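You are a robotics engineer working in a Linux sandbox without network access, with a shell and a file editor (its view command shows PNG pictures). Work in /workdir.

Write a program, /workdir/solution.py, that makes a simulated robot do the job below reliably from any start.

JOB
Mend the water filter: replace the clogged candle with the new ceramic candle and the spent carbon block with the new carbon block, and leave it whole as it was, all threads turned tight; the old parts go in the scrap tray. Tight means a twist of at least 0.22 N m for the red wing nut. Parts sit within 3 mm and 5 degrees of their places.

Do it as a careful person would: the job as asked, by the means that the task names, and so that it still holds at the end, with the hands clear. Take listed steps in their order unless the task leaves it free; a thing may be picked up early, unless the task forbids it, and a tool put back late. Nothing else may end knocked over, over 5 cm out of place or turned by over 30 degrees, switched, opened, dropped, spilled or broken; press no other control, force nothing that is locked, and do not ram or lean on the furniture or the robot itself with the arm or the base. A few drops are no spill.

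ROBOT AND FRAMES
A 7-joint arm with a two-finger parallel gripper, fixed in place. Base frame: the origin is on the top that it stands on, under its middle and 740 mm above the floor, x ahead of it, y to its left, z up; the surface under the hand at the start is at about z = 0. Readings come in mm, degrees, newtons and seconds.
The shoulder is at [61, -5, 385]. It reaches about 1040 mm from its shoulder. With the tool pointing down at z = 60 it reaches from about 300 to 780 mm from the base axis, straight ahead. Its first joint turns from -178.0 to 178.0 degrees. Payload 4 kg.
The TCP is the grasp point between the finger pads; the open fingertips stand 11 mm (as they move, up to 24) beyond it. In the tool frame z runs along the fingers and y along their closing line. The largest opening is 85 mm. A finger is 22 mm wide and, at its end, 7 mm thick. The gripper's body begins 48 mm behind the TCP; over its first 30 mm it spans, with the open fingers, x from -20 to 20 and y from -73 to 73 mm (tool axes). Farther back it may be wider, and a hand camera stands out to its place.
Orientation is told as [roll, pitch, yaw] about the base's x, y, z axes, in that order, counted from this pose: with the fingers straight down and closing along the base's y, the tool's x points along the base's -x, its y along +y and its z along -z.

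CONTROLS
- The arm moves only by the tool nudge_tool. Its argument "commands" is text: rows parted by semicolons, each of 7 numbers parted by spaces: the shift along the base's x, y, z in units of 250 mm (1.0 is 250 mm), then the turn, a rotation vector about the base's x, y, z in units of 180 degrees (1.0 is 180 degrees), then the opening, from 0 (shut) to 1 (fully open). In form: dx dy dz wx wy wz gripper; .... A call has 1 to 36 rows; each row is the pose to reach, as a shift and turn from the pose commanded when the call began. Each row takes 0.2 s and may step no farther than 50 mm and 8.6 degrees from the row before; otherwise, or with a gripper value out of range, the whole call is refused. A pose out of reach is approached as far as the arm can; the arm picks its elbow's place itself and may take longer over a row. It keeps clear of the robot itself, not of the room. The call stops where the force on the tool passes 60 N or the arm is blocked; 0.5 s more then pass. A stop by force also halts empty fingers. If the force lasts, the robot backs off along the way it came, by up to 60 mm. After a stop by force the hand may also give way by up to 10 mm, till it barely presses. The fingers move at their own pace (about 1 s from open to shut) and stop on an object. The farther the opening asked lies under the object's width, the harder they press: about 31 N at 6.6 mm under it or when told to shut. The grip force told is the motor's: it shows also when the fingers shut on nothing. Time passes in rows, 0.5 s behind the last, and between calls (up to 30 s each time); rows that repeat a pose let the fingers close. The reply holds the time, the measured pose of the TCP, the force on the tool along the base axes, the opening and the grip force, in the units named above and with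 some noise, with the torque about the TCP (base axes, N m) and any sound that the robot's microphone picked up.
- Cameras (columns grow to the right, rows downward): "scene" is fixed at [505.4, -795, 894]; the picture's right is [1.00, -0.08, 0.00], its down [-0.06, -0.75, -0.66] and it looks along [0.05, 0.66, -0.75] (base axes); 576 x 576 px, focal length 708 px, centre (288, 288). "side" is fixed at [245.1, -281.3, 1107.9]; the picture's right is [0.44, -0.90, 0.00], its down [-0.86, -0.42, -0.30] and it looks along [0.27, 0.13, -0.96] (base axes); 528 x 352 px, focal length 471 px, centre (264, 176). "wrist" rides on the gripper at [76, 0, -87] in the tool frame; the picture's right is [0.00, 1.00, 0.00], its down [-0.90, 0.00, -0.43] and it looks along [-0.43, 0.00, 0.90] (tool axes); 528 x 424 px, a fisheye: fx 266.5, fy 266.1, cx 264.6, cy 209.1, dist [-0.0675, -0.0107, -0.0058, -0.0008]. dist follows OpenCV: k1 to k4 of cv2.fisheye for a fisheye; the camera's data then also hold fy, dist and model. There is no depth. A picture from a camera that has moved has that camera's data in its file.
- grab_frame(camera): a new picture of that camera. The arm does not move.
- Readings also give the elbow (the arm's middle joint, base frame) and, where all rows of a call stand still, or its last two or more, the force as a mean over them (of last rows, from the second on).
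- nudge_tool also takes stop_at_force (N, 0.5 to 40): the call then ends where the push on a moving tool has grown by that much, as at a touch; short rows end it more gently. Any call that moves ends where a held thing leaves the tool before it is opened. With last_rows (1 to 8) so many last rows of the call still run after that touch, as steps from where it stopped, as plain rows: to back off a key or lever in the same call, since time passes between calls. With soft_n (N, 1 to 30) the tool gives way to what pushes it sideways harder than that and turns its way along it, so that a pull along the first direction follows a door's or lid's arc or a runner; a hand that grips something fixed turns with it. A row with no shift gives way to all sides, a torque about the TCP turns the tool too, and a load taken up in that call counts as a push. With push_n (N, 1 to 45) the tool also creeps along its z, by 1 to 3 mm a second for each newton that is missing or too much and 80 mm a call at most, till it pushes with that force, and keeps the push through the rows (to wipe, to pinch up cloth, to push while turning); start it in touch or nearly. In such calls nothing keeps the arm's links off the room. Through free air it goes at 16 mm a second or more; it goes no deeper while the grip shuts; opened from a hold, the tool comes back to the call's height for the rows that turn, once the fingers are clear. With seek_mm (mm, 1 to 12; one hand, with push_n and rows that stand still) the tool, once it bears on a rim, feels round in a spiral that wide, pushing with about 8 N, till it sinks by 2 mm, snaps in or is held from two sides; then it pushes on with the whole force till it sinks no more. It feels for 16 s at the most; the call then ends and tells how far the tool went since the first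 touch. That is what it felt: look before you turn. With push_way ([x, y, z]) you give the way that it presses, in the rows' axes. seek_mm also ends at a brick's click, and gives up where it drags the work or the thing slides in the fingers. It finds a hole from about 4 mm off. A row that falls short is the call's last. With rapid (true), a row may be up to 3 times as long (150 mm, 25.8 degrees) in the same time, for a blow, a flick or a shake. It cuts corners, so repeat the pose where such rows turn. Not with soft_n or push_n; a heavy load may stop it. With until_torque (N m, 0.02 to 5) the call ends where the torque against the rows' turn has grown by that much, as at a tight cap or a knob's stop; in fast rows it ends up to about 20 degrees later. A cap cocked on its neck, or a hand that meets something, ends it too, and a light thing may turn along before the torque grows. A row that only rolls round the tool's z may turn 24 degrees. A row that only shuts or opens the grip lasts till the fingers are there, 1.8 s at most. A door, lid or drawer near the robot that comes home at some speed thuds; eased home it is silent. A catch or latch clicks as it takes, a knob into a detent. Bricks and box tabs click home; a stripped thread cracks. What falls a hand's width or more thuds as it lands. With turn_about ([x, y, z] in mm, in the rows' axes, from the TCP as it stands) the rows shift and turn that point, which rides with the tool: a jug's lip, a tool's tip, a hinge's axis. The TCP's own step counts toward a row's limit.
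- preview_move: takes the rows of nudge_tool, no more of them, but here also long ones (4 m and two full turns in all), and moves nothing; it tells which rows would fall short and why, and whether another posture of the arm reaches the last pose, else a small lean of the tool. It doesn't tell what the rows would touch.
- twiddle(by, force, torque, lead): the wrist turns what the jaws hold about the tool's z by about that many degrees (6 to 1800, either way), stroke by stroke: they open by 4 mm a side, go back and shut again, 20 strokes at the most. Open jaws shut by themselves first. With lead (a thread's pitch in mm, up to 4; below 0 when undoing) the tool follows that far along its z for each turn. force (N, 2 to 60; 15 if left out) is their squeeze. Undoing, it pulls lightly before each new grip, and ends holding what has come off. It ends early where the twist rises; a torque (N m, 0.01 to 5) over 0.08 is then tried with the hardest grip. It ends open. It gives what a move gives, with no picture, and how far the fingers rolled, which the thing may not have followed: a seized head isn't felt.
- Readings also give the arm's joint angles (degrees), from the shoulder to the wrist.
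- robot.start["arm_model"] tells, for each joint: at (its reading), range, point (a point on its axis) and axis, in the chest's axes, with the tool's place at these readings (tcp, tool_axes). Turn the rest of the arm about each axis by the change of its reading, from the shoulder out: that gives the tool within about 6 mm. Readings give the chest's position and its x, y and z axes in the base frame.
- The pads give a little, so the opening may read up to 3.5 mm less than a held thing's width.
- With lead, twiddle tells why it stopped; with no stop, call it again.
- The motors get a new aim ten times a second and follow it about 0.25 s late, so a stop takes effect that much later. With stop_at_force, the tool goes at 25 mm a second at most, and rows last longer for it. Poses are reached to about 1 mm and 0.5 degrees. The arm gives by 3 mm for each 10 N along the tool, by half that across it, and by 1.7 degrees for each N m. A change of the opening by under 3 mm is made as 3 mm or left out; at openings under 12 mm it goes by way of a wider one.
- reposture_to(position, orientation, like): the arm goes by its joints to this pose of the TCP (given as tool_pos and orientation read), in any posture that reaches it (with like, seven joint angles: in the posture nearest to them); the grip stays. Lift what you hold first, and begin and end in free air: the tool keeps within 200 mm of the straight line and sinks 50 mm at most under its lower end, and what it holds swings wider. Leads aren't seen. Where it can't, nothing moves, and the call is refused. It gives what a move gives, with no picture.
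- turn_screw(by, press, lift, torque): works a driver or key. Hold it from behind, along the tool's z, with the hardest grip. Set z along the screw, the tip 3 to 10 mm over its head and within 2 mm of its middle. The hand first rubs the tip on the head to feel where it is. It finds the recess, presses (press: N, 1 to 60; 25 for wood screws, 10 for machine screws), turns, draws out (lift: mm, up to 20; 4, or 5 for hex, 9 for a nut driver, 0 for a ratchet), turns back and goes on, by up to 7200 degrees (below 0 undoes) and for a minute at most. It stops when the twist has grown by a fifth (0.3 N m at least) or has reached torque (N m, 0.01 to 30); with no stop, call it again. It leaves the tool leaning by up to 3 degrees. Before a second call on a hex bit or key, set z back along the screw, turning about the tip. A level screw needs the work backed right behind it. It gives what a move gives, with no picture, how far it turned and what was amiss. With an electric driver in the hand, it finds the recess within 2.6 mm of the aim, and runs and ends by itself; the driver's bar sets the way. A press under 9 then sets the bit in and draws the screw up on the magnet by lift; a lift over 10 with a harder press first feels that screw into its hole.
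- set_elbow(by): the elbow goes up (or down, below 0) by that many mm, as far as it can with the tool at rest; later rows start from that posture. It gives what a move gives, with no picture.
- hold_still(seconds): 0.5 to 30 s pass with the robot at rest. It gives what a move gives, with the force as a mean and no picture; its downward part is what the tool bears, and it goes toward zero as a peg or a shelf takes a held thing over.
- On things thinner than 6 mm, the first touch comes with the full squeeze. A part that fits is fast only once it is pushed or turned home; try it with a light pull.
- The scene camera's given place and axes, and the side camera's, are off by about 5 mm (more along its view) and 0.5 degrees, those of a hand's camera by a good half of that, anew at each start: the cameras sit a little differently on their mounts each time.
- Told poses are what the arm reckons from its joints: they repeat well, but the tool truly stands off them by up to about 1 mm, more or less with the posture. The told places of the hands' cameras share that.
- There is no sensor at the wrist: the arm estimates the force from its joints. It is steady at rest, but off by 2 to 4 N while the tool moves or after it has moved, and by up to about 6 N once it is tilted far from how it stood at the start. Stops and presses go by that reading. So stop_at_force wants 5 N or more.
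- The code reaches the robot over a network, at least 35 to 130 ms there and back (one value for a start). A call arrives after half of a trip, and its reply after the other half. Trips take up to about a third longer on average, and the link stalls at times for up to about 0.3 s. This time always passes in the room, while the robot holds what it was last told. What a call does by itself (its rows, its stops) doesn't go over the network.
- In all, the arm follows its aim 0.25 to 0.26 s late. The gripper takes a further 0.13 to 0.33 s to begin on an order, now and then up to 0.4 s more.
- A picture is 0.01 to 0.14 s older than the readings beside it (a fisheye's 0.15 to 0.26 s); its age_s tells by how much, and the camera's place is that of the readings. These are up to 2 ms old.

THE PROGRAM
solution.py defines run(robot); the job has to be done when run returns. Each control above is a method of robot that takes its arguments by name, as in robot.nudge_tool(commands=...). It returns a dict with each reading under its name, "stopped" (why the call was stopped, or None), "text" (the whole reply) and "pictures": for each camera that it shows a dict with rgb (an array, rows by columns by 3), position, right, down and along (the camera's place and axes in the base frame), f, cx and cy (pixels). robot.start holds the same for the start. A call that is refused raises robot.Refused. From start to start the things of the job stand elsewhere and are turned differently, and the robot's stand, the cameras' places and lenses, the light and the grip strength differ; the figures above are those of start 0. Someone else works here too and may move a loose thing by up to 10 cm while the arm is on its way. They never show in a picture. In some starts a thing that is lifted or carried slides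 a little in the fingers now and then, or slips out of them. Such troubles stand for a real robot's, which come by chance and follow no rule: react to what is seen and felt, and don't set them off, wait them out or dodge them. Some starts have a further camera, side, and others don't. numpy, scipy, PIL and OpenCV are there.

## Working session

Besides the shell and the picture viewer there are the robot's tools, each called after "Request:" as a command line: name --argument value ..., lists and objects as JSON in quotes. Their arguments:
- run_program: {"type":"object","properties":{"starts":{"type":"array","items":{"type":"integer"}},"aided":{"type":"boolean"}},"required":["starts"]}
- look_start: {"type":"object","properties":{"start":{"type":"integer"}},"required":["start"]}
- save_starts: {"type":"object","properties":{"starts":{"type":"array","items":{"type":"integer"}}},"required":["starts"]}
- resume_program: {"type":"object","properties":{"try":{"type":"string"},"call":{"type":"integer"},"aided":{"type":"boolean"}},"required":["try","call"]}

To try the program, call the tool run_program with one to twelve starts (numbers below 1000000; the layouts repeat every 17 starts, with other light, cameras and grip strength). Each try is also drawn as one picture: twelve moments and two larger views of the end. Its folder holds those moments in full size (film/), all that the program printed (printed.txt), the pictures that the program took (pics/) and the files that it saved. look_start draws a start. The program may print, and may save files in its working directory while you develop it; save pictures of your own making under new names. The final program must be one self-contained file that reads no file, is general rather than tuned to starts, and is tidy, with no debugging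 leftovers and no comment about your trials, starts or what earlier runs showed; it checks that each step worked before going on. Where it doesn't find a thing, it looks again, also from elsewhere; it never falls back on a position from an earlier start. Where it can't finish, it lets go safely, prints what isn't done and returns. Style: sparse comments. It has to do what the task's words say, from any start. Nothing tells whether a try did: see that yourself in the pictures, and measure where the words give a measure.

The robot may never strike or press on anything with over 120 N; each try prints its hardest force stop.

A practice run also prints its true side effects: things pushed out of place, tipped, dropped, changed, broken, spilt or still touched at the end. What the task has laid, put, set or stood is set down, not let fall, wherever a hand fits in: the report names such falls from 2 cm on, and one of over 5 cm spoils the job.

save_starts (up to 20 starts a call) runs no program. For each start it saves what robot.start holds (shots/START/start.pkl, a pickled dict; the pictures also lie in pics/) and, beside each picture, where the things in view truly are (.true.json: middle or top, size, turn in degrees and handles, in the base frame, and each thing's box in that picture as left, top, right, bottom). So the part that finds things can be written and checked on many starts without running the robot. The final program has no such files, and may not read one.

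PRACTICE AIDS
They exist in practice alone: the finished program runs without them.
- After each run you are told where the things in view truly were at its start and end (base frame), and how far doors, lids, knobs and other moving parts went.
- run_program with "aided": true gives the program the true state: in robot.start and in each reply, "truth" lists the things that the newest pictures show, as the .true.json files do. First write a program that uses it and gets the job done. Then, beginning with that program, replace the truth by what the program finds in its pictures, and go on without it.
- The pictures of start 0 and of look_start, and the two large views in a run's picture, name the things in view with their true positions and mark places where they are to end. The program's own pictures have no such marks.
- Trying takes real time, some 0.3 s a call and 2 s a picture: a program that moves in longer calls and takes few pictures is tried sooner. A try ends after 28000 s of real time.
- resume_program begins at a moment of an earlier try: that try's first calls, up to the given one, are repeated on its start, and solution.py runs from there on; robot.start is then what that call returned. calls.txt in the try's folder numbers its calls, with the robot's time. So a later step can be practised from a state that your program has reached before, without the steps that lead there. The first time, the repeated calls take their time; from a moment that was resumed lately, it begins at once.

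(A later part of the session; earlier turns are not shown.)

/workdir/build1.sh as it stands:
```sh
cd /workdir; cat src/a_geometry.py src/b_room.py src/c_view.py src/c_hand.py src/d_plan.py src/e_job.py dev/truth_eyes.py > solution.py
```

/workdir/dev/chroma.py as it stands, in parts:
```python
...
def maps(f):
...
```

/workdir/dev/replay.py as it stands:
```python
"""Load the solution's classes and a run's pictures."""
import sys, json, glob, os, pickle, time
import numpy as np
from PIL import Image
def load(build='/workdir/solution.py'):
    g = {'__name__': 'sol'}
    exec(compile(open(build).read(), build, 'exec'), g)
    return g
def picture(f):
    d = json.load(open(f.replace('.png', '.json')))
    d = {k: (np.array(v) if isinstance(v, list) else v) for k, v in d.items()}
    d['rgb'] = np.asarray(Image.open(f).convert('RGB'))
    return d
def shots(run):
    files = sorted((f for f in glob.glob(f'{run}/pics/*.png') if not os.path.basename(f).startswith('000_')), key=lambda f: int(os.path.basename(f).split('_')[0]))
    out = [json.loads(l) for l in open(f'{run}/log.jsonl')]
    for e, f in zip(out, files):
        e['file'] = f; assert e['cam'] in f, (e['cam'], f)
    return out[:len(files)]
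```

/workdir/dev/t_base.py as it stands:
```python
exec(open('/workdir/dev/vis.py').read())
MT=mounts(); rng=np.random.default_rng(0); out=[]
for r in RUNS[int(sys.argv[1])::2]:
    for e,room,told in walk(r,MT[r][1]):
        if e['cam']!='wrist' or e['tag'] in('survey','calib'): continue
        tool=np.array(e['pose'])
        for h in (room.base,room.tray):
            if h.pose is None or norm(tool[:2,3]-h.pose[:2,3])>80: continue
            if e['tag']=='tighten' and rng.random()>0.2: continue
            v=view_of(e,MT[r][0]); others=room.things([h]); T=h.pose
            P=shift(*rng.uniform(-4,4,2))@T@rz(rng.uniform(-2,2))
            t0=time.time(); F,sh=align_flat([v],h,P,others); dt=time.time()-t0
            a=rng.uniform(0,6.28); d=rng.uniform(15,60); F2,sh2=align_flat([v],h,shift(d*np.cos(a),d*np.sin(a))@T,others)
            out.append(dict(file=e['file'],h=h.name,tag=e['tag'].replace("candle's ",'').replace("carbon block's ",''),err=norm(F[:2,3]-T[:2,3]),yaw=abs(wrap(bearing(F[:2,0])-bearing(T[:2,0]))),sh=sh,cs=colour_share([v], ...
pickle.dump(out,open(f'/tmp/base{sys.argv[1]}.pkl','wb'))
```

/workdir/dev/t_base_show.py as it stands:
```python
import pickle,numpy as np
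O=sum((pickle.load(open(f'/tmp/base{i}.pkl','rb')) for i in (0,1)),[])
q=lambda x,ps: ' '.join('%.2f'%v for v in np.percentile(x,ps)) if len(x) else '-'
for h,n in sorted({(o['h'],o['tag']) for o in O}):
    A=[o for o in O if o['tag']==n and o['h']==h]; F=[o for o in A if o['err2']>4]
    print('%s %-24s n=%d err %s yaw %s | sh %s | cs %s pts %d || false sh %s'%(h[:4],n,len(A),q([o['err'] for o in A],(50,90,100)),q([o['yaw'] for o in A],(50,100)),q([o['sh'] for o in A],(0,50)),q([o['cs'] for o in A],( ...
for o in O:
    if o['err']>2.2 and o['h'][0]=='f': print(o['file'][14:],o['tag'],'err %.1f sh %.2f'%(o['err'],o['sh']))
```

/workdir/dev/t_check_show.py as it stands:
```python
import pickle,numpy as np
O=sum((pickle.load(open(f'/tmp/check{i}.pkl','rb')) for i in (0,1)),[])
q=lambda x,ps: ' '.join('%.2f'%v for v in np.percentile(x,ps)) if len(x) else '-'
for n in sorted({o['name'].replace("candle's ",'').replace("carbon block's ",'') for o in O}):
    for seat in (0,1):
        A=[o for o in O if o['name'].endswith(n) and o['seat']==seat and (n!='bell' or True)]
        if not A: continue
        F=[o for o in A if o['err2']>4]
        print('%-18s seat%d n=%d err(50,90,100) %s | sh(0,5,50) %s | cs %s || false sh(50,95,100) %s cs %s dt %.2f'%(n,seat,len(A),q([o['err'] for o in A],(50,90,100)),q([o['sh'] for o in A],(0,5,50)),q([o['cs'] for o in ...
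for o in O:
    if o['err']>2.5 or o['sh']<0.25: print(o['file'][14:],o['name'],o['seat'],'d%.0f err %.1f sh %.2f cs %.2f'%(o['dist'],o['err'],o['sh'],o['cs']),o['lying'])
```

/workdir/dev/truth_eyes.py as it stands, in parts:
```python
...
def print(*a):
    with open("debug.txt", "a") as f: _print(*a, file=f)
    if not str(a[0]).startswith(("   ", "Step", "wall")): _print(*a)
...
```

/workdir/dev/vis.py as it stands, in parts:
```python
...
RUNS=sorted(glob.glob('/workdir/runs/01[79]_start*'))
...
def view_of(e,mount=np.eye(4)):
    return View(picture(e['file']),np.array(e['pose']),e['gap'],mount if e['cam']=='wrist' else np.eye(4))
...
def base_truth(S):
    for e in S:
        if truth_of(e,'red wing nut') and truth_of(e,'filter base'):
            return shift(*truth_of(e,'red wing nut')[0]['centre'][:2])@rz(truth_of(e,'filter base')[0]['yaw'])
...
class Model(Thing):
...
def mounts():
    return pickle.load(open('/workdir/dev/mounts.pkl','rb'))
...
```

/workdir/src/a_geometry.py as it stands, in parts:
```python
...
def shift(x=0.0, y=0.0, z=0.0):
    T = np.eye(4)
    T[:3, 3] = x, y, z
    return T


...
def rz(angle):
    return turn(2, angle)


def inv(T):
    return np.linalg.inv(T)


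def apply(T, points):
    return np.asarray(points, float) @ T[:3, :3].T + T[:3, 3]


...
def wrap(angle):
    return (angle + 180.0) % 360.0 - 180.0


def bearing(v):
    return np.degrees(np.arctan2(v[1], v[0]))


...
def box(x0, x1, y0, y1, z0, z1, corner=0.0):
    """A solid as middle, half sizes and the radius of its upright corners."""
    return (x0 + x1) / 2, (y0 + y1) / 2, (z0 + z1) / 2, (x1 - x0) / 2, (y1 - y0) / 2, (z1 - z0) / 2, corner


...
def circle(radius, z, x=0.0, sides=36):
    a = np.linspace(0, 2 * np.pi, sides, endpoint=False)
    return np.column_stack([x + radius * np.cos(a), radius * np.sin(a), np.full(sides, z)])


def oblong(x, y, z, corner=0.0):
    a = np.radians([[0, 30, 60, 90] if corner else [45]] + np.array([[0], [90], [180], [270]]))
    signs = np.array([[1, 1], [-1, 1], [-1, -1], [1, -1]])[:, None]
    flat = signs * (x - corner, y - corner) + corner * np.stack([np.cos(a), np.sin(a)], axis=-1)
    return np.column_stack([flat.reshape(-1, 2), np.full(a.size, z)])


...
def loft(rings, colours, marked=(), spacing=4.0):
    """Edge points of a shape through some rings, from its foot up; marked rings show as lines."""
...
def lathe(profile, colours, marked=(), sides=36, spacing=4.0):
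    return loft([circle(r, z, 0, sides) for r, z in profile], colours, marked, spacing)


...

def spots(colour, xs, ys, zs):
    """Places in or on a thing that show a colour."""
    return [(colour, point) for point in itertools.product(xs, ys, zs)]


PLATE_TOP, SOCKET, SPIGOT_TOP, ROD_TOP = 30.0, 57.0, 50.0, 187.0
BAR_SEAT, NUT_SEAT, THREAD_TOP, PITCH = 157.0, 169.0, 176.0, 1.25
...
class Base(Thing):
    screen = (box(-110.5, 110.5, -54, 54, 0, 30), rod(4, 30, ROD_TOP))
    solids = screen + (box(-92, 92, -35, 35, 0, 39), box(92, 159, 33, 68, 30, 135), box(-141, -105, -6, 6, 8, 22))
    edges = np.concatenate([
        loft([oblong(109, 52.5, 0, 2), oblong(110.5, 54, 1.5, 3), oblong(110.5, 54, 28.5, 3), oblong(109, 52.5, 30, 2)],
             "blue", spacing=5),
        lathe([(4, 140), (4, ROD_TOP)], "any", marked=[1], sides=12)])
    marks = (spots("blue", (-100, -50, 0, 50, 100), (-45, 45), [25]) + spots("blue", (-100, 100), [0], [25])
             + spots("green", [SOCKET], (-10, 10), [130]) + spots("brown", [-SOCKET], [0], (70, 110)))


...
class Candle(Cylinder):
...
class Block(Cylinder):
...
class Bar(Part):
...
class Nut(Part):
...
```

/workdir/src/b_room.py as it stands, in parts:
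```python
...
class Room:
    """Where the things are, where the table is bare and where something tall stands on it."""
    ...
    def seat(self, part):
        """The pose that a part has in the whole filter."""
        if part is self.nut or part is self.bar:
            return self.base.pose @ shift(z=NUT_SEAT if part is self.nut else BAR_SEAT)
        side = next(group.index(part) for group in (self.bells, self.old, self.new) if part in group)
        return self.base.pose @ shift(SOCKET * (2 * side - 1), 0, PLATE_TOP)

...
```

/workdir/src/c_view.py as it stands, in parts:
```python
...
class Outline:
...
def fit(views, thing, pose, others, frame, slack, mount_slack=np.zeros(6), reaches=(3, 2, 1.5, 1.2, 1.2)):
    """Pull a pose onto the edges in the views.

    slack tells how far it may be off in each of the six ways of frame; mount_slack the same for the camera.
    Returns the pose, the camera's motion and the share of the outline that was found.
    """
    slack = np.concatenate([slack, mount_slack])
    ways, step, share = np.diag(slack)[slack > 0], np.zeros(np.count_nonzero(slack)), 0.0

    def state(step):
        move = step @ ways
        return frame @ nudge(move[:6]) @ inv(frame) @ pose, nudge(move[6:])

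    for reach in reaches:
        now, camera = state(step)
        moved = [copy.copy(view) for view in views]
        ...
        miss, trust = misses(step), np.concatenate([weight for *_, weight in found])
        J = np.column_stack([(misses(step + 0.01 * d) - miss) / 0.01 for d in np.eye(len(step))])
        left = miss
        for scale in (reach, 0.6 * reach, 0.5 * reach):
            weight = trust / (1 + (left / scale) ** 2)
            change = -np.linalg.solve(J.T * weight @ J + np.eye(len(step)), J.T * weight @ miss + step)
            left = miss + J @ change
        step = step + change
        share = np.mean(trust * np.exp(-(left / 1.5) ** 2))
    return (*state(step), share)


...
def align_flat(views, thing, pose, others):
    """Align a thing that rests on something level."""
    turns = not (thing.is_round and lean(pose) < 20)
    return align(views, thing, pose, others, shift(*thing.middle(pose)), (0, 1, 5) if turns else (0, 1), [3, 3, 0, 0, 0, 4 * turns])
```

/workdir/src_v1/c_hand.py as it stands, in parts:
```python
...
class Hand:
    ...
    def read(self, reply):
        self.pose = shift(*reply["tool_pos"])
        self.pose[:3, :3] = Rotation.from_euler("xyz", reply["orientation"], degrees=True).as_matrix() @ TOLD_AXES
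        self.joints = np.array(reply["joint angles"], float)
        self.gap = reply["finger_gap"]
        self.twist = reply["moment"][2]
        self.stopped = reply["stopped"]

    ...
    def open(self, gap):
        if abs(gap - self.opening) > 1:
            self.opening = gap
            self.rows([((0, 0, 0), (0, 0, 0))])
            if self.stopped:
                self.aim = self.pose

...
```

View /tmp/a.png

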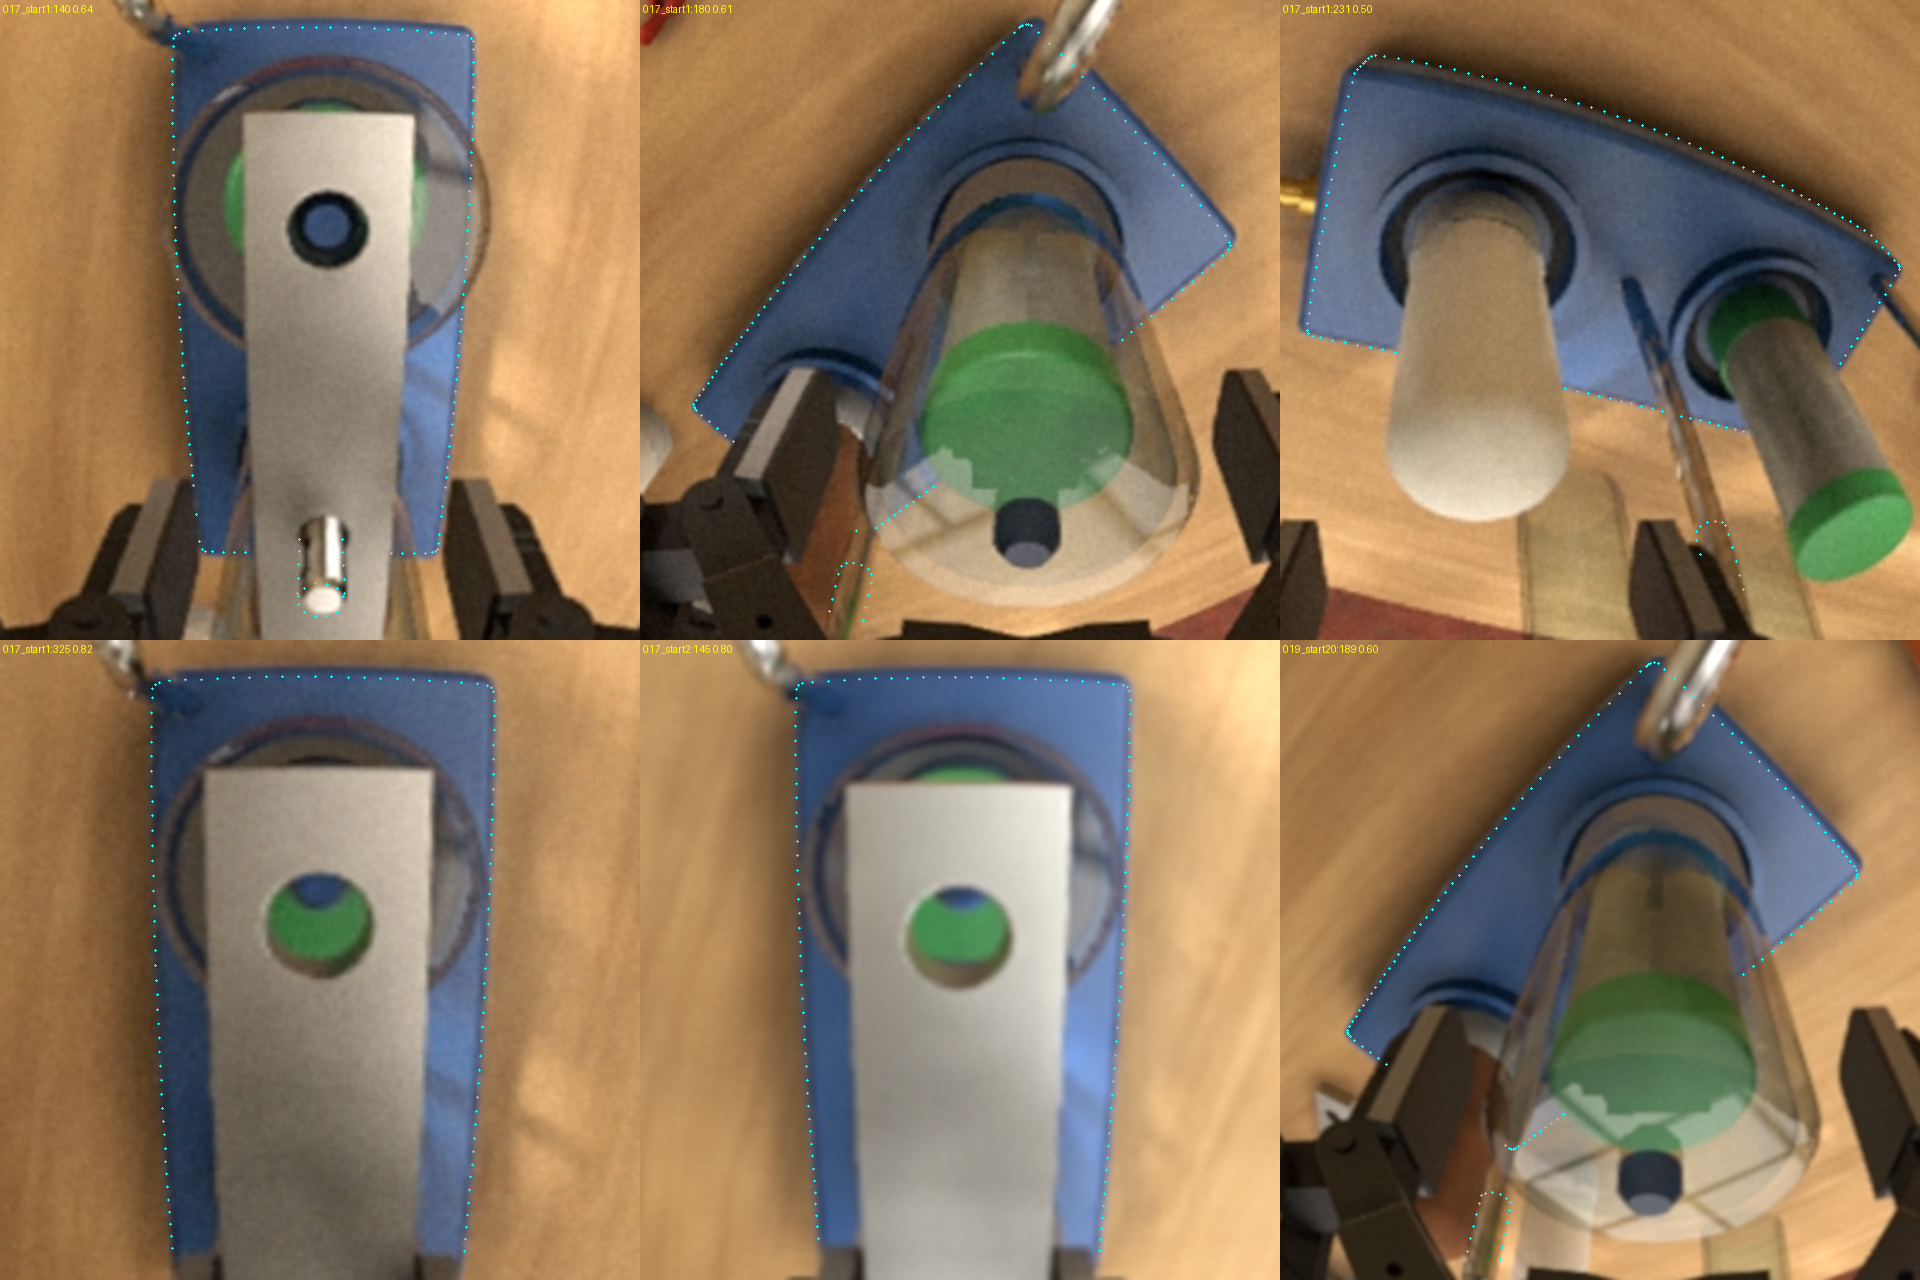

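```bash
cd /workdir; cat > dev/t_plate.py <<'EOF'
exec(open('/workdir/dev/vis.py').read())
MT=mounts()
def moved(e,T):
    e=e.copy(); e['point']=apply(T,e['point']); return e
def plate(x0,x1,y0,y1,top,c,cr):
    L,W=(x0+x1)/2,(y0+y1)/2
    e=loft([oblong(L-c,W-c,0,cr-c),oblong(L,W,c,cr),oblong(L,W,top-c,cr),oblong(L-c,W-c,top,cr-c)],'blue',marked=[2],spacing=5)
    return moved(e,shift((x1-x0)/2,(y1-y0)/2))
D=[]
for r in RUNS[::3]:
    S=shots(r); V=[view_of(e,MT[r][0]) for e in S if e['tag']=='calib']
    for v in V: v.maps={'blue':v.maps['blue']}; v.wide_edges=None
    D.append((V,MT[r][1]))
def ev(p,show=False):
    m=Model(plate(*p),moved(Bar.edges,shift(z=BAR_SEAT)),solids=Base.screen+(box(-76,76,-13,13,157,169),)); s=[]
    for V,T in D:
        o=[Nut('n',T@shift(z=169)),Candle('c',T@shift(-57,0,30)),Block('b',T@shift(57,0,30))]
        F,C,sh=fit(V,m,T,o,T,[3,3,0,0,0,2],[3,3,3,.4,.4,.4],reaches=(3,1.5,1.2)); s.append(sh)
        if show: print((inv(T)@F)[:3,3].round(2),C[:3,3].round(2),Rotation.from_matrix(C[:3,:3]).as_rotvec(degrees=True).round(2),sh)
    return np.mean(s)
p=np.array([110.5,114,54,54,30,1.5,3.]); d=[.6,.6,.4,.4,.6,.5,1]; best=ev(p); print(best)
for sc in (1,0.5):
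    for i in range(len(p)):
        for sg in (1,-1):
            ok=False
            while True:
                q=p.copy(); q[i]+=sg*sc*d[i]; s=ev(q) if q[i]>0.1 and q[6]>q[5] else 0
                if s>best+0.0003: best,p,ok=s,q,True
                else: break
            if ok: break
    print(p,best,flush=True)
ev(p,True)
EOF
python3 dev/t_plate.py
```

```text
0.7429216728789206
[113.5 113.4  54.4  54.   30.    1.5   5. ] 0.777020112618391
[113.8  113.7   54.4   54.    29.7    1.75   5.  ] 0.7801782034957311
[0.08 0.03 0.  ] [-0.19  0.26 -0.05] [ 0.08  0.06 -0.  ] 0.7636124128894067
[-0.04  0.02  0.  ] [ 0.11 -0.46  0.07] [-0.14 -0.04  0.07] 0.8221118000288057
[0.04 0.04 0.  ] [-0.17  0.16  0.04] [0.04 0.05 0.08] 0.746398197909719
[-0.06  0.04  0.  ] [-0.18 -0.45  0.26] [-0.16  0.06  0.04] 0.7925542108378844
[-0.05 -0.01  0.  ] [-0.42  0.21  0.24] [0.05 0.12 0.11] 0.7274620449339243
[-0.11  0.03  0.  ] [-0.33  0.2   0.48] [0.06 0.11 0.04] 0.828930554374646
```

```bash
cd /workdir; python3 - <<'EOF'
p='src/a_geometry.py'; s=open(p).read()
s=s.replace("box(-110.5, 110.5, -54, 54, 0, 30)","box(-114, 114, -54, 54, 0, 30)")
s=s.replace('''        loft([oblong(109, 52.5, 0, 2), oblong(110.5, 54, 1.5, 3), oblong(110.5, 54, 28.5, 3), oblong(109, 52.5, 30, 2)],
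             "blue", spacing=5),
        lathe([(4, 140), (4, ROD_TOP)], "any", marked=[1], sides=12)])''','''        loft([oblong(113.8 - cut, 54.2 - cut, z, 5 - cut) for z, cut in ((0, 1.8), (1.8, 0), (28, 0), (29.8, 1.8))],
             "blue", marked=[2], spacing=5),
        lathe([(4, 140), (4, ROD_TOP)], "any", marked=[1], sides=12)[12:]])''')
s=s.replace('''def spots(colour''','''def raised(edges, dz):
    edges = edges.copy()
    edges["point"][:, 2] += dz
    return edges


def spots(colour''')
open(p,'w').write(s)
EOF
python3 - <<'EOF'
exec(open('/workdir/dev/vis.py').read())
e=lathe([(4, 140), (4, ROD_TOP)], "any", marked=[1], sides=12); print(e['point'][:16,2].round())
EOF
```

```text
[140. 142. 146. 150. 154. 158. 162. 165. 169. 173. 177. 181. 185. 140.
 142. 146.]
```

```bash
cd /workdir; sed -i 's/lathe(\[(4, 140), (4, ROD_TOP)\], "any", marked=\[1\], sides=12)\[12:\]/lathe([(4, PLATE_TOP), (4, ROD_TOP)], "any", marked=[1], sides=12, spacing=6)/' src/a_geometry.py
cat > dev/t_mount.py <<'EOF'
exec(open('/workdir/dev/vis.py').read())
MT0=mounts(); MT={}; rng=np.random.default_rng(0)
for r in RUNS:
    S=shots(r); V=[view_of(e) for e in S if e['tag'] in('calib',)]
    room=Room(); B=base_truth(S); room.base.pose=shift(*rng.uniform(-6,6,2))@B@rz(rng.uniform(-2,2))
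    seated=[room.nut,room.bar]+room.bells+room.old
    whole=copy.copy(room.base); whole.edges=np.concatenate([Base.edges,raised(Bar.edges,BAR_SEAT)]); whole.screen=Base.screen+(box(-76,76,-13,13,157,169),)
    for p in seated: p.pose=room.seat(p)
    others=[p for p in seated if p is not room.bar]
    t0=time.time()
    T,sh0=align_flat(V,whole,room.base.pose,others)
    F,C,sh=fit(V,whole,T,others,T,[3,3,0,0,0,2],[3,3,3,.4,.4,.4],reaches=(7,5,3,2,1.5,1.2,1.2))
    MT[r]=(C,F)
    print(r[-11:],'%.2f %.2f'%(sh0,sh),(F[:2,3]-B[:2,3]).round(2),'%.1f'%wrap(bearing(F[:2,0])-bearing(B[:2,0])),C[:3,3].round(1),Rotation.from_matrix(C[:3,:3]).as_rotvec(degrees=True).round(2),(inv(MT0[r][0])@C)[:3,3].round(1),'%.1fs'%(time.time()-t0))
pickle.dump(MT,open('/workdir/dev/mounts.pkl','wb'))
EOF
python3 dev/t_mount.py; (OMP_NUM_THREADS=1 python3 dev/t_base.py 0 & OMP_NUM_THREADS=1 python3 dev/t_base.py 1; wait); python3 dev/t_base_show.py | cut -c1-220 | head -50
```

```text
/017_start1 0.35 0.73 [ 0.25 -0.48] -0.4 [-0.3  2.7 -2.1] [-0.07 -0.15 -0.06] [-0.3  0.3 -0.1] 0.9s
017_start10 0.25 0.77 [-0.43  0.52] -0.3 [ 3.4 -0.2  6.9] [-0.36  0.37  0.16] [ 0.2 -0.2  0.5] 0.9s
/017_start2 0.63 0.74 [-0.09 -0.79] -0.4 [ 0.5  0.6 -1.5] [ 0.21 -0.02 -0.02] [0.2 0.4 0.1] 0.8s
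/017_start7 0.63 0.78 [-0.71 -0.38] -0.3 [-0.2  0.2  2.8] [0.02 0.05 0.1 ] [ 0.  -0.5  0. ] 0.8s
019_start20 0.38 0.71 [-0.15  0.46] 0.5 [ 1.7 -2.4  4.7] [-0.15 -0.01 -0.05] [-0.6 -0.1  0.1] 0.9s
019_start21 0.44 0.79 [ 0.19 -0.08] 0.3 [-1.4 -1.4  4.6] [-0.18  0.09  0.09] [-0.2  0.   0.3] 0.8s
019_start22 0.36 0.72 [0.45 0.71] -0.3 [ 0.7 -3.3  5.2] [-0.24  0.23  0.15] [-0.1  0.2  0. ] 0.8s
019_start23 0.35 0.76 [ 0.01 -0.34] -0.2 [ 4.1  1.1 -1.1] [ 0.01  0.1  -0.07] [-0.  -0.6  0.1] 0.9s
019_start25 0.46 0.72 [-0.32 -0.05] 0.2 [ 0.8 -0.8  1.6] [ 0.26 -0.09 -0.02] [0.4 0.1 0.2] 0.9s
019_start26 0.31 0.76 [-1.01  1.68] -0.3 [-3.1  3.9 -0.9] [-0.24  0.27  0.22] [-0.4 -0.4  0.2] 0.9s
019_start27 0.56 0.79 [ 0.87 -1.02] -0.3 [-0.8 -0.7  4.3] [-0.06  0.02 -0.05] [-0.1  0.4  0.1] 0.9s
019_start28 0.54 0.79 [-0.3  -0.84] -0.4 [ 0.7 -0.1  1.2] [-0.07  0.14  0.01] [ 0.3 -0.   0.1] 0.9s
019_start29 0.36 0.69 [ 0.25 -0.5 ] 0.1 [-2.9  0.5 -5.5] [0.41 0.21 0.22] [-0.4  0.3  0.2] 0.9s
019_start30 0.50 0.75 [-0.26 -0.79] 0.2 [-2.5 -1.1  1.3] [-0.21  0.21  0.18] [ 0.6  0.  -0. ] 0.9s
019_start32 0.49 0.75 [-0.37  0.29] 0.4 [ 2.1 -0.3 -1. ] [-0.13 -0.12 -0.07] [-0.1 -0.1  0.1] 0.9s
019_start33 0.38 0.79 [0.88 0.01] 0.1 [-3.2 -0.9  0.5] [-0.02  0.05  0.1 ] [-0.3  0.1  0.5] 0.9s
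filt check bell               n=88 err 0.49 0.99 2.30 yaw 0.04 0.14 | sh 0.53 0.68 | cs 0.59 0.81 pts 151 || false sh 0.23 0.57
filt check clamp bar          n=44 err 0.46 0.84 1.18 yaw 0.04 0.10 | sh 0.61 0.75 | cs 0.60 0.81 pts 135 || false sh 0.23 0.57
filt check clogged candle     n=30 err 0.38 0.72 0.80 yaw 0.03 0.12 | sh 0.65 0.79 | cs 0.86 0.99 pts 130 || false sh 0.16 0.65
filt check new candle         n=15 err 0.58 1.31 1.41 yaw 0.04 0.17 | sh 0.55 0.76 | cs 0.81 0.99 pts 147 || false sh 0.17 0.49
filt check new carbon block   n=14 err 0.47 0.95 1.32 yaw 0.04 0.13 | sh 0.54 0.69 | cs 0.75 0.89 pts 159 || false sh 0.23 0.46
filt check spent carbon block n=30 err 0.46 1.15 1.60 yaw 0.06 0.24 | sh 0.43 0.69 | cs 0.75 0.90 pts 145 || false sh 0.15 0.51
filt check wing nut           n=70 err 0.87 9.64 18.17 yaw 0.10 5.59 | sh 0.05 0.77 | cs 0.07 0.83 pts 135 || false sh 0.43 0.79
filt held bell                n=58 err 0.48 0.86 1.91 yaw 0.04 0.13 | sh 0.58 0.66 | cs 0.59 0.72 pts 191 || false sh 0.30 0.56
filt held clamp bar           n=31 err 0.43 1.00 1.40 yaw 0.03 0.12 | sh 0.76 0.83 | cs 0.59 0.81 pts 108 || false sh 0.23 0.70
filt held clogged candle      n=15 err 0.38 0.81 1.14 yaw 0.03 0.09 | sh 0.69 0.79 | cs 0.86 0.99 pts 147 || false sh 0.32 0.52
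filt held new candle          n=15 err 0.56 0.90 1.55 yaw 0.03 0.25 | sh 0.53 0.77 | cs 0.72 1.00 pts 147 || false sh 0.19 0.57
filt held new carbon block    n=14 err 0.49 0.94 1.70 yaw 0.07 0.34 | sh 0.51 0.71 | cs 0.84 0.97 pts 158 || false sh 0.22 0.55
filt held spent carbon block  n=15 err 0.44 0.72 1.18 yaw 0.07 0.23 | sh 0.52 0.71 | cs 0.78 0.88 pts 118 || false sh 0.21 0.55
filt held wing nut            n=29 err 0.45 0.89 1.42 yaw 0.05 0.16 | sh 0.66 0.79 | cs 0.71 0.82 pts 116 || false sh 0.22 0.58
filt tighten                  n=60 err 0.41 0.58 1.01 yaw 0.04 0.53 | sh 0.55 0.67 | cs 0.55 0.77 pts 113 || false sh 0.24 0.59
scra check clogged candle     n=15 err 1.33 2.16 2.49 yaw 0.09 0.30 | sh 0.60 0.69 | cs 0.58 0.69 pts 63 || false sh 0.31 0.56
scra check new carbon block   n=6 err 1.45 2.12 2.32 yaw 0.06 0.11 | sh 0.44 0.47 | cs 0.28 0.54 pts 76 || false sh 0.31 0.40
scra check spent carbon block n=15 err 1.44 2.03 2.27 yaw 0.16 0.40 | sh 0.53 0.61 | cs 0.19 0.55 pts 50 || false sh 0.26 0.45
scra held clogged candle      n=15 err 1.61 2.19 2.49 yaw 0.09 0.35 | sh 0.54 0.75 | cs 0.57 0.69 pts 61 || false sh 0.29 0.53
scra held spent carbon block  n=15 err 1.70 2.40 4.79 yaw 0.13 0.52 | sh 0.58 0.68 | cs 0.30 0.66 pts 45 || false sh 0.29 0.36
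019_start25/pics/541_wrist.png check wing nut err 4.2 sh 0.06
019_start25/pics/543_wrist.png check wing nut err 18.2 sh 0.05
017_start7/pics/206_wrist.png check bell err 2.3 sh 0.53
019_start26/pics/183_wrist.png check wing nut err 10.1 sh 0.71
019_start26/pics/185_wrist.png check wing nut err 10.1 sh 0.72
019_start26/pics/188_wrist.png check wing nut err 10.1 sh 0.78
019_start26/pics/191_wrist.png check wing nut err 10.1 sh 0.78
019_start26/pics/199_wrist.png check wing nut err 9.8 sh 0.77
019_start26/pics/201_wrist.png check wing nut err 9.8 sh 0.77
019_start26/pics/203_wrist.png check wing nut err 9.6 sh 0.78
019_start26/pics/206_wrist.png check wing nut err 9.5 sh 0.73
019_start26/pics/213_wrist.png check wing nut err 9.1 sh 0.77
019_start26/pics/215_wrist.png check wing nut err 9.1 sh 0.78
019_start26/pics/217_wrist.png check wing nut err 9.1 sh 0.79
019_start26/pics/220_wrist.png check wing nut err 9.0 sh 0.75
019_start26/pics/227_wrist.png check wing nut err 8.5 sh 0.78
019_start26/pics/229_wrist.png check wing nut err 8.5 sh 0.78
019_start26/pics/231_wrist.png check wing nut err 8.7 sh 0.78
019_start26/pics/234_wrist.png check wing nut err 8.6 sh 0.75
019_start26/pics/241_wrist.png check wing nut err 8.6 sh 0.77
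019_start26/pics/243_wrist.png check wing nut err 8.5 sh 0.77
019_start26/pics/245_wrist.png check wing nut err 8.4 sh 0.79
019_start26/pics/248_wrist.png check wing nut err 8.4 sh 0.76
019_start26/pics/255_wrist.png check wing nut err 8.0 sh 0.78
019_start26/pics/257_wrist.png check wing nut err 8.0 sh 0.78
019_start26/pics/259_wrist.png check wing nut err 8.2 sh 0.79
019_start26/pics/262_wrist.png check wing nut err 8.0 sh 0.74
019_start26/pics/269_wrist.png check wing nut err 7.8 sh 0.78
019_start26/pics/271_wrist.png check wing nut err 7.8 sh 0.78
019_start26/pics/273_wrist.png check wing nut err 7.8 sh 0.79
```

```bash
cd /workdir; python3 - <<'EOF'
p='src/c_view.py'; s=open(p).read()
s=s.replace('''        share = np.mean(trust * np.exp(-(left / 1.5) ** 2))
    return (*state(step), share)''','''    across = (np.concatenate([normals for _, _, normals, _ in found]) @ circle(1, 0)[:18, :2].T) ** 4
    return (*state(step), np.min(trust * np.exp(-(left / 1.5) ** 2) @ across / (across.sum(axis=0) + 1)))''')
s=s.replace("ways, step, share = np.diag(slack)[slack > 0], np.zeros(np.count_nonzero(slack)), 0.0","ways, step = np.diag(slack)[slack > 0], np.zeros(np.count_nonzero(slack))")
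s=s.replace("Returns the pose, the camera's motion and the share of the outline that was found.","Returns the pose, the camera's motion and the share of the outline that was found, in its weakest direction.")
open(p,'w').write(s)
EOF
(OMP_NUM_THREADS=1 python3 dev/t_base.py 0 & OMP_NUM_THREADS=1 python3 dev/t_base.py 1; wait); python3 dev/t_base_show.py | cut -c1-220 | head -20;  (OMP_NUM_THREADS=1 python3 dev/t_check.py 0 & OMP_NUM_THREADS=1 python3 dev/t_check.py 1; wait); python3 dev/t_check_show.py | grep -v start30| cut -c1-200 | head -30
```

```text
filt check bell               n=88 err 0.49 0.99 2.30 yaw 0.04 0.14 | sh 0.27 0.57 | cs 0.59 0.81 pts 151 || false sh 0.08 0.32
filt check clamp bar          n=44 err 0.46 0.84 1.18 yaw 0.04 0.10 | sh 0.56 0.65 | cs 0.60 0.81 pts 135 || false sh 0.07 0.20
filt check clogged candle     n=30 err 0.38 0.72 0.80 yaw 0.03 0.12 | sh 0.49 0.71 | cs 0.86 0.99 pts 130 || false sh 0.06 0.27
filt check new candle         n=15 err 0.58 1.31 1.41 yaw 0.04 0.17 | sh 0.46 0.67 | cs 0.81 0.99 pts 147 || false sh 0.06 0.16
filt check new carbon block   n=14 err 0.47 0.95 1.32 yaw 0.04 0.13 | sh 0.46 0.63 | cs 0.75 0.89 pts 159 || false sh 0.08 0.22
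filt check spent carbon block n=30 err 0.46 1.15 1.60 yaw 0.06 0.24 | sh 0.25 0.58 | cs 0.75 0.90 pts 145 || false sh 0.07 0.15
filt check wing nut           n=70 err 0.87 9.64 18.17 yaw 0.10 5.59 | sh 0.02 0.64 | cs 0.07 0.83 pts 135 || false sh 0.11 0.69
filt held bell                n=58 err 0.48 0.86 1.91 yaw 0.04 0.13 | sh 0.29 0.56 | cs 0.59 0.72 pts 191 || false sh 0.08 0.30
filt held clamp bar           n=31 err 0.43 1.00 1.40 yaw 0.03 0.12 | sh 0.72 0.77 | cs 0.59 0.81 pts 108 || false sh 0.06 0.30
filt held clogged candle      n=15 err 0.38 0.81 1.14 yaw 0.03 0.09 | sh 0.53 0.71 | cs 0.86 0.99 pts 147 || false sh 0.10 0.18
filt held new candle          n=15 err 0.56 0.90 1.55 yaw 0.03 0.25 | sh 0.40 0.68 | cs 0.72 1.00 pts 147 || false sh 0.11 0.27
filt held new carbon block    n=14 err 0.49 0.94 1.70 yaw 0.07 0.34 | sh 0.40 0.62 | cs 0.84 0.97 pts 158 || false sh 0.05 0.23
filt held spent carbon block  n=15 err 0.44 0.72 1.18 yaw 0.07 0.23 | sh 0.47 0.57 | cs 0.78 0.88 pts 118 || false sh 0.05 0.21
filt held wing nut            n=29 err 0.45 0.89 1.42 yaw 0.05 0.16 | sh 0.53 0.69 | cs 0.71 0.82 pts 116 || false sh 0.09 0.17
filt tighten                  n=60 err 0.41 0.58 1.01 yaw 0.04 0.53 | sh 0.48 0.61 | cs 0.55 0.77 pts 113 || false sh 0.09 0.24
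scra check clogged candle     n=15 err 1.33 2.16 2.49 yaw 0.09 0.30 | sh 0.39 0.51 | cs 0.58 0.69 pts 63 || false sh 0.02 0.16
scra check new carbon block   n=6 err 1.45 2.12 2.32 yaw 0.06 0.11 | sh 0.26 0.34 | cs 0.28 0.54 pts 76 || false sh 0.16 0.32
scra check spent carbon block n=15 err 1.44 2.03 2.27 yaw 0.16 0.40 | sh 0.34 0.50 | cs 0.19 0.55 pts 50 || false sh 0.01 0.26
scra held clogged candle      n=15 err 1.61 2.19 2.49 yaw 0.09 0.35 | sh 0.41 0.62 | cs 0.57 0.69 pts 61 || false sh 0.12 0.26
scra held spent carbon block  n=15 err 1.70 2.40 4.79 yaw 0.13 0.52 | sh 0.37 0.53 | cs 0.30 0.66 pts 45 || false sh 0.02 0.09
bell               seat0 n=86 err(50,90,100) 0.72 1.27 2.21 | sh(0,5,50) 0.47 0.56 0.70 | cs 0.47 0.90 1.00 || false sh(50,95,100) 0.03 0.11 0.17 cs 0.00 0.00 1.00 dt 0.03
bell               seat1 n=88 err(50,90,100) 0.77 1.55 2.27 | sh(0,5,50) 0.38 0.47 0.60 | cs 0.32 0.53 1.00 || false sh(50,95,100) 0.07 0.18 0.39 cs 0.00 0.00 1.00 dt 0.03
clamp bar          seat0 n=50 err(50,90,100) 0.57 1.20 1.67 | sh(0,5,50) 0.66 0.70 0.82 | cs 1.00 1.00 1.00 || false sh(50,95,100) 0.02 0.15 0.21 cs 0.03 0.83 0.83 dt 0.06
clamp bar          seat1 n=44 err(50,90,100) 0.83 1.25 2.06 | sh(0,5,50) 0.63 0.69 0.80 | cs 1.00 1.00 1.00 || false sh(50,95,100) 0.08 0.23 0.27 cs 0.30 0.89 0.96 dt 0.06
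clogged candle     seat0 n=15 err(50,90,100) 0.93 1.55 2.02 | sh(0,5,50) 0.65 0.66 0.69 | cs 1.00 1.00 1.00 || false sh(50,95,100) 0.03 0.08 0.10 cs 0.50 1.00 1.00 dt 0.02
clogged candle     seat1 n=30 err(50,90,100) 1.00 1.68 1.78 | sh(0,5,50) 0.65 0.67 0.76 | cs 0.95 0.97 1.00 || false sh(50,95,100) 0.06 0.18 0.32 cs 0.03 1.00 1.00 dt 0.02
new candle         seat0 n=42 err(50,90,100) 0.89 2.16 3.69 | sh(0,5,50) 0.37 0.40 0.63 | cs 0.28 0.65 1.00 || false sh(50,95,100) 0.02 0.13 0.21 cs 0.27 1.00 1.00 dt 0.02
new candle         seat1 n=15 err(50,90,100) 0.93 1.55 1.69 | sh(0,5,50) 0.54 0.59 0.68 | cs 0.76 0.92 1.00 || false sh(50,95,100) 0.04 0.15 0.17 cs 0.00 1.00 1.00 dt 0.02
new carbon block   seat0 n=42 err(50,90,100) 0.95 3.98 5.13 | sh(0,5,50) 0.00 0.00 0.62 | cs 0.00 0.00 0.60 || false sh(50,95,100) 0.01 0.12 0.18 cs 0.00 0.80 1.00 dt 0.03
new carbon block   seat1 n=14 err(50,90,100) 0.94 1.64 1.89 | sh(0,5,50) 0.59 0.60 0.66 | cs 0.40 0.43 0.59 || false sh(50,95,100) 0.04 0.20 0.23 cs 0.00 0.34 0.60 dt 0.04
spent carbon block seat0 n=15 err(50,90,100) 0.82 1.35 2.01 | sh(0,5,50) 0.48 0.49 0.54 | cs 0.45 0.45 0.60 || false sh(50,95,100) 0.02 0.09 0.09 cs 0.00 0.01 0.01 dt 0.04
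spent carbon block seat1 n=30 err(50,90,100) 0.59 1.69 2.13 | sh(0,5,50) 0.38 0.41 0.63 | cs 0.39 0.42 0.60 || false sh(50,95,100) 0.04 0.10 0.19 cs 0.09 0.79 0.80 dt 0.04
wing nut           seat0 n=73 err(50,90,100) 0.90 1.60 2.02 | sh(0,5,50) 0.26 0.30 0.49 | cs 0.60 0.64 1.00 || false sh(50,95,100) 0.02 0.09 0.18 cs 0.00 0.50 0.50 dt 0.04
wing nut           seat1 n=40 err(50,90,100) 0.58 1.15 1.60 | sh(0,5,50) 0.29 0.36 0.51 | cs 0.75 0.85 1.00 || false sh(50,95,100) 0.04 0.14 0.16 cs 0.00 0.26 0.48 dt 0.04
019_start27/pics/272_wrist.png new candle False d134 err 2.5 sh 0.63 cs 1.00 0
017_start10/pics/294_wrist.png new carbon block False d144 err 4.3 sh 0.02 cs 0.80 0
017_start7/pics/036_wrist.png new candle False d143 err 3.7 sh 0.37 cs 0.36 90
```

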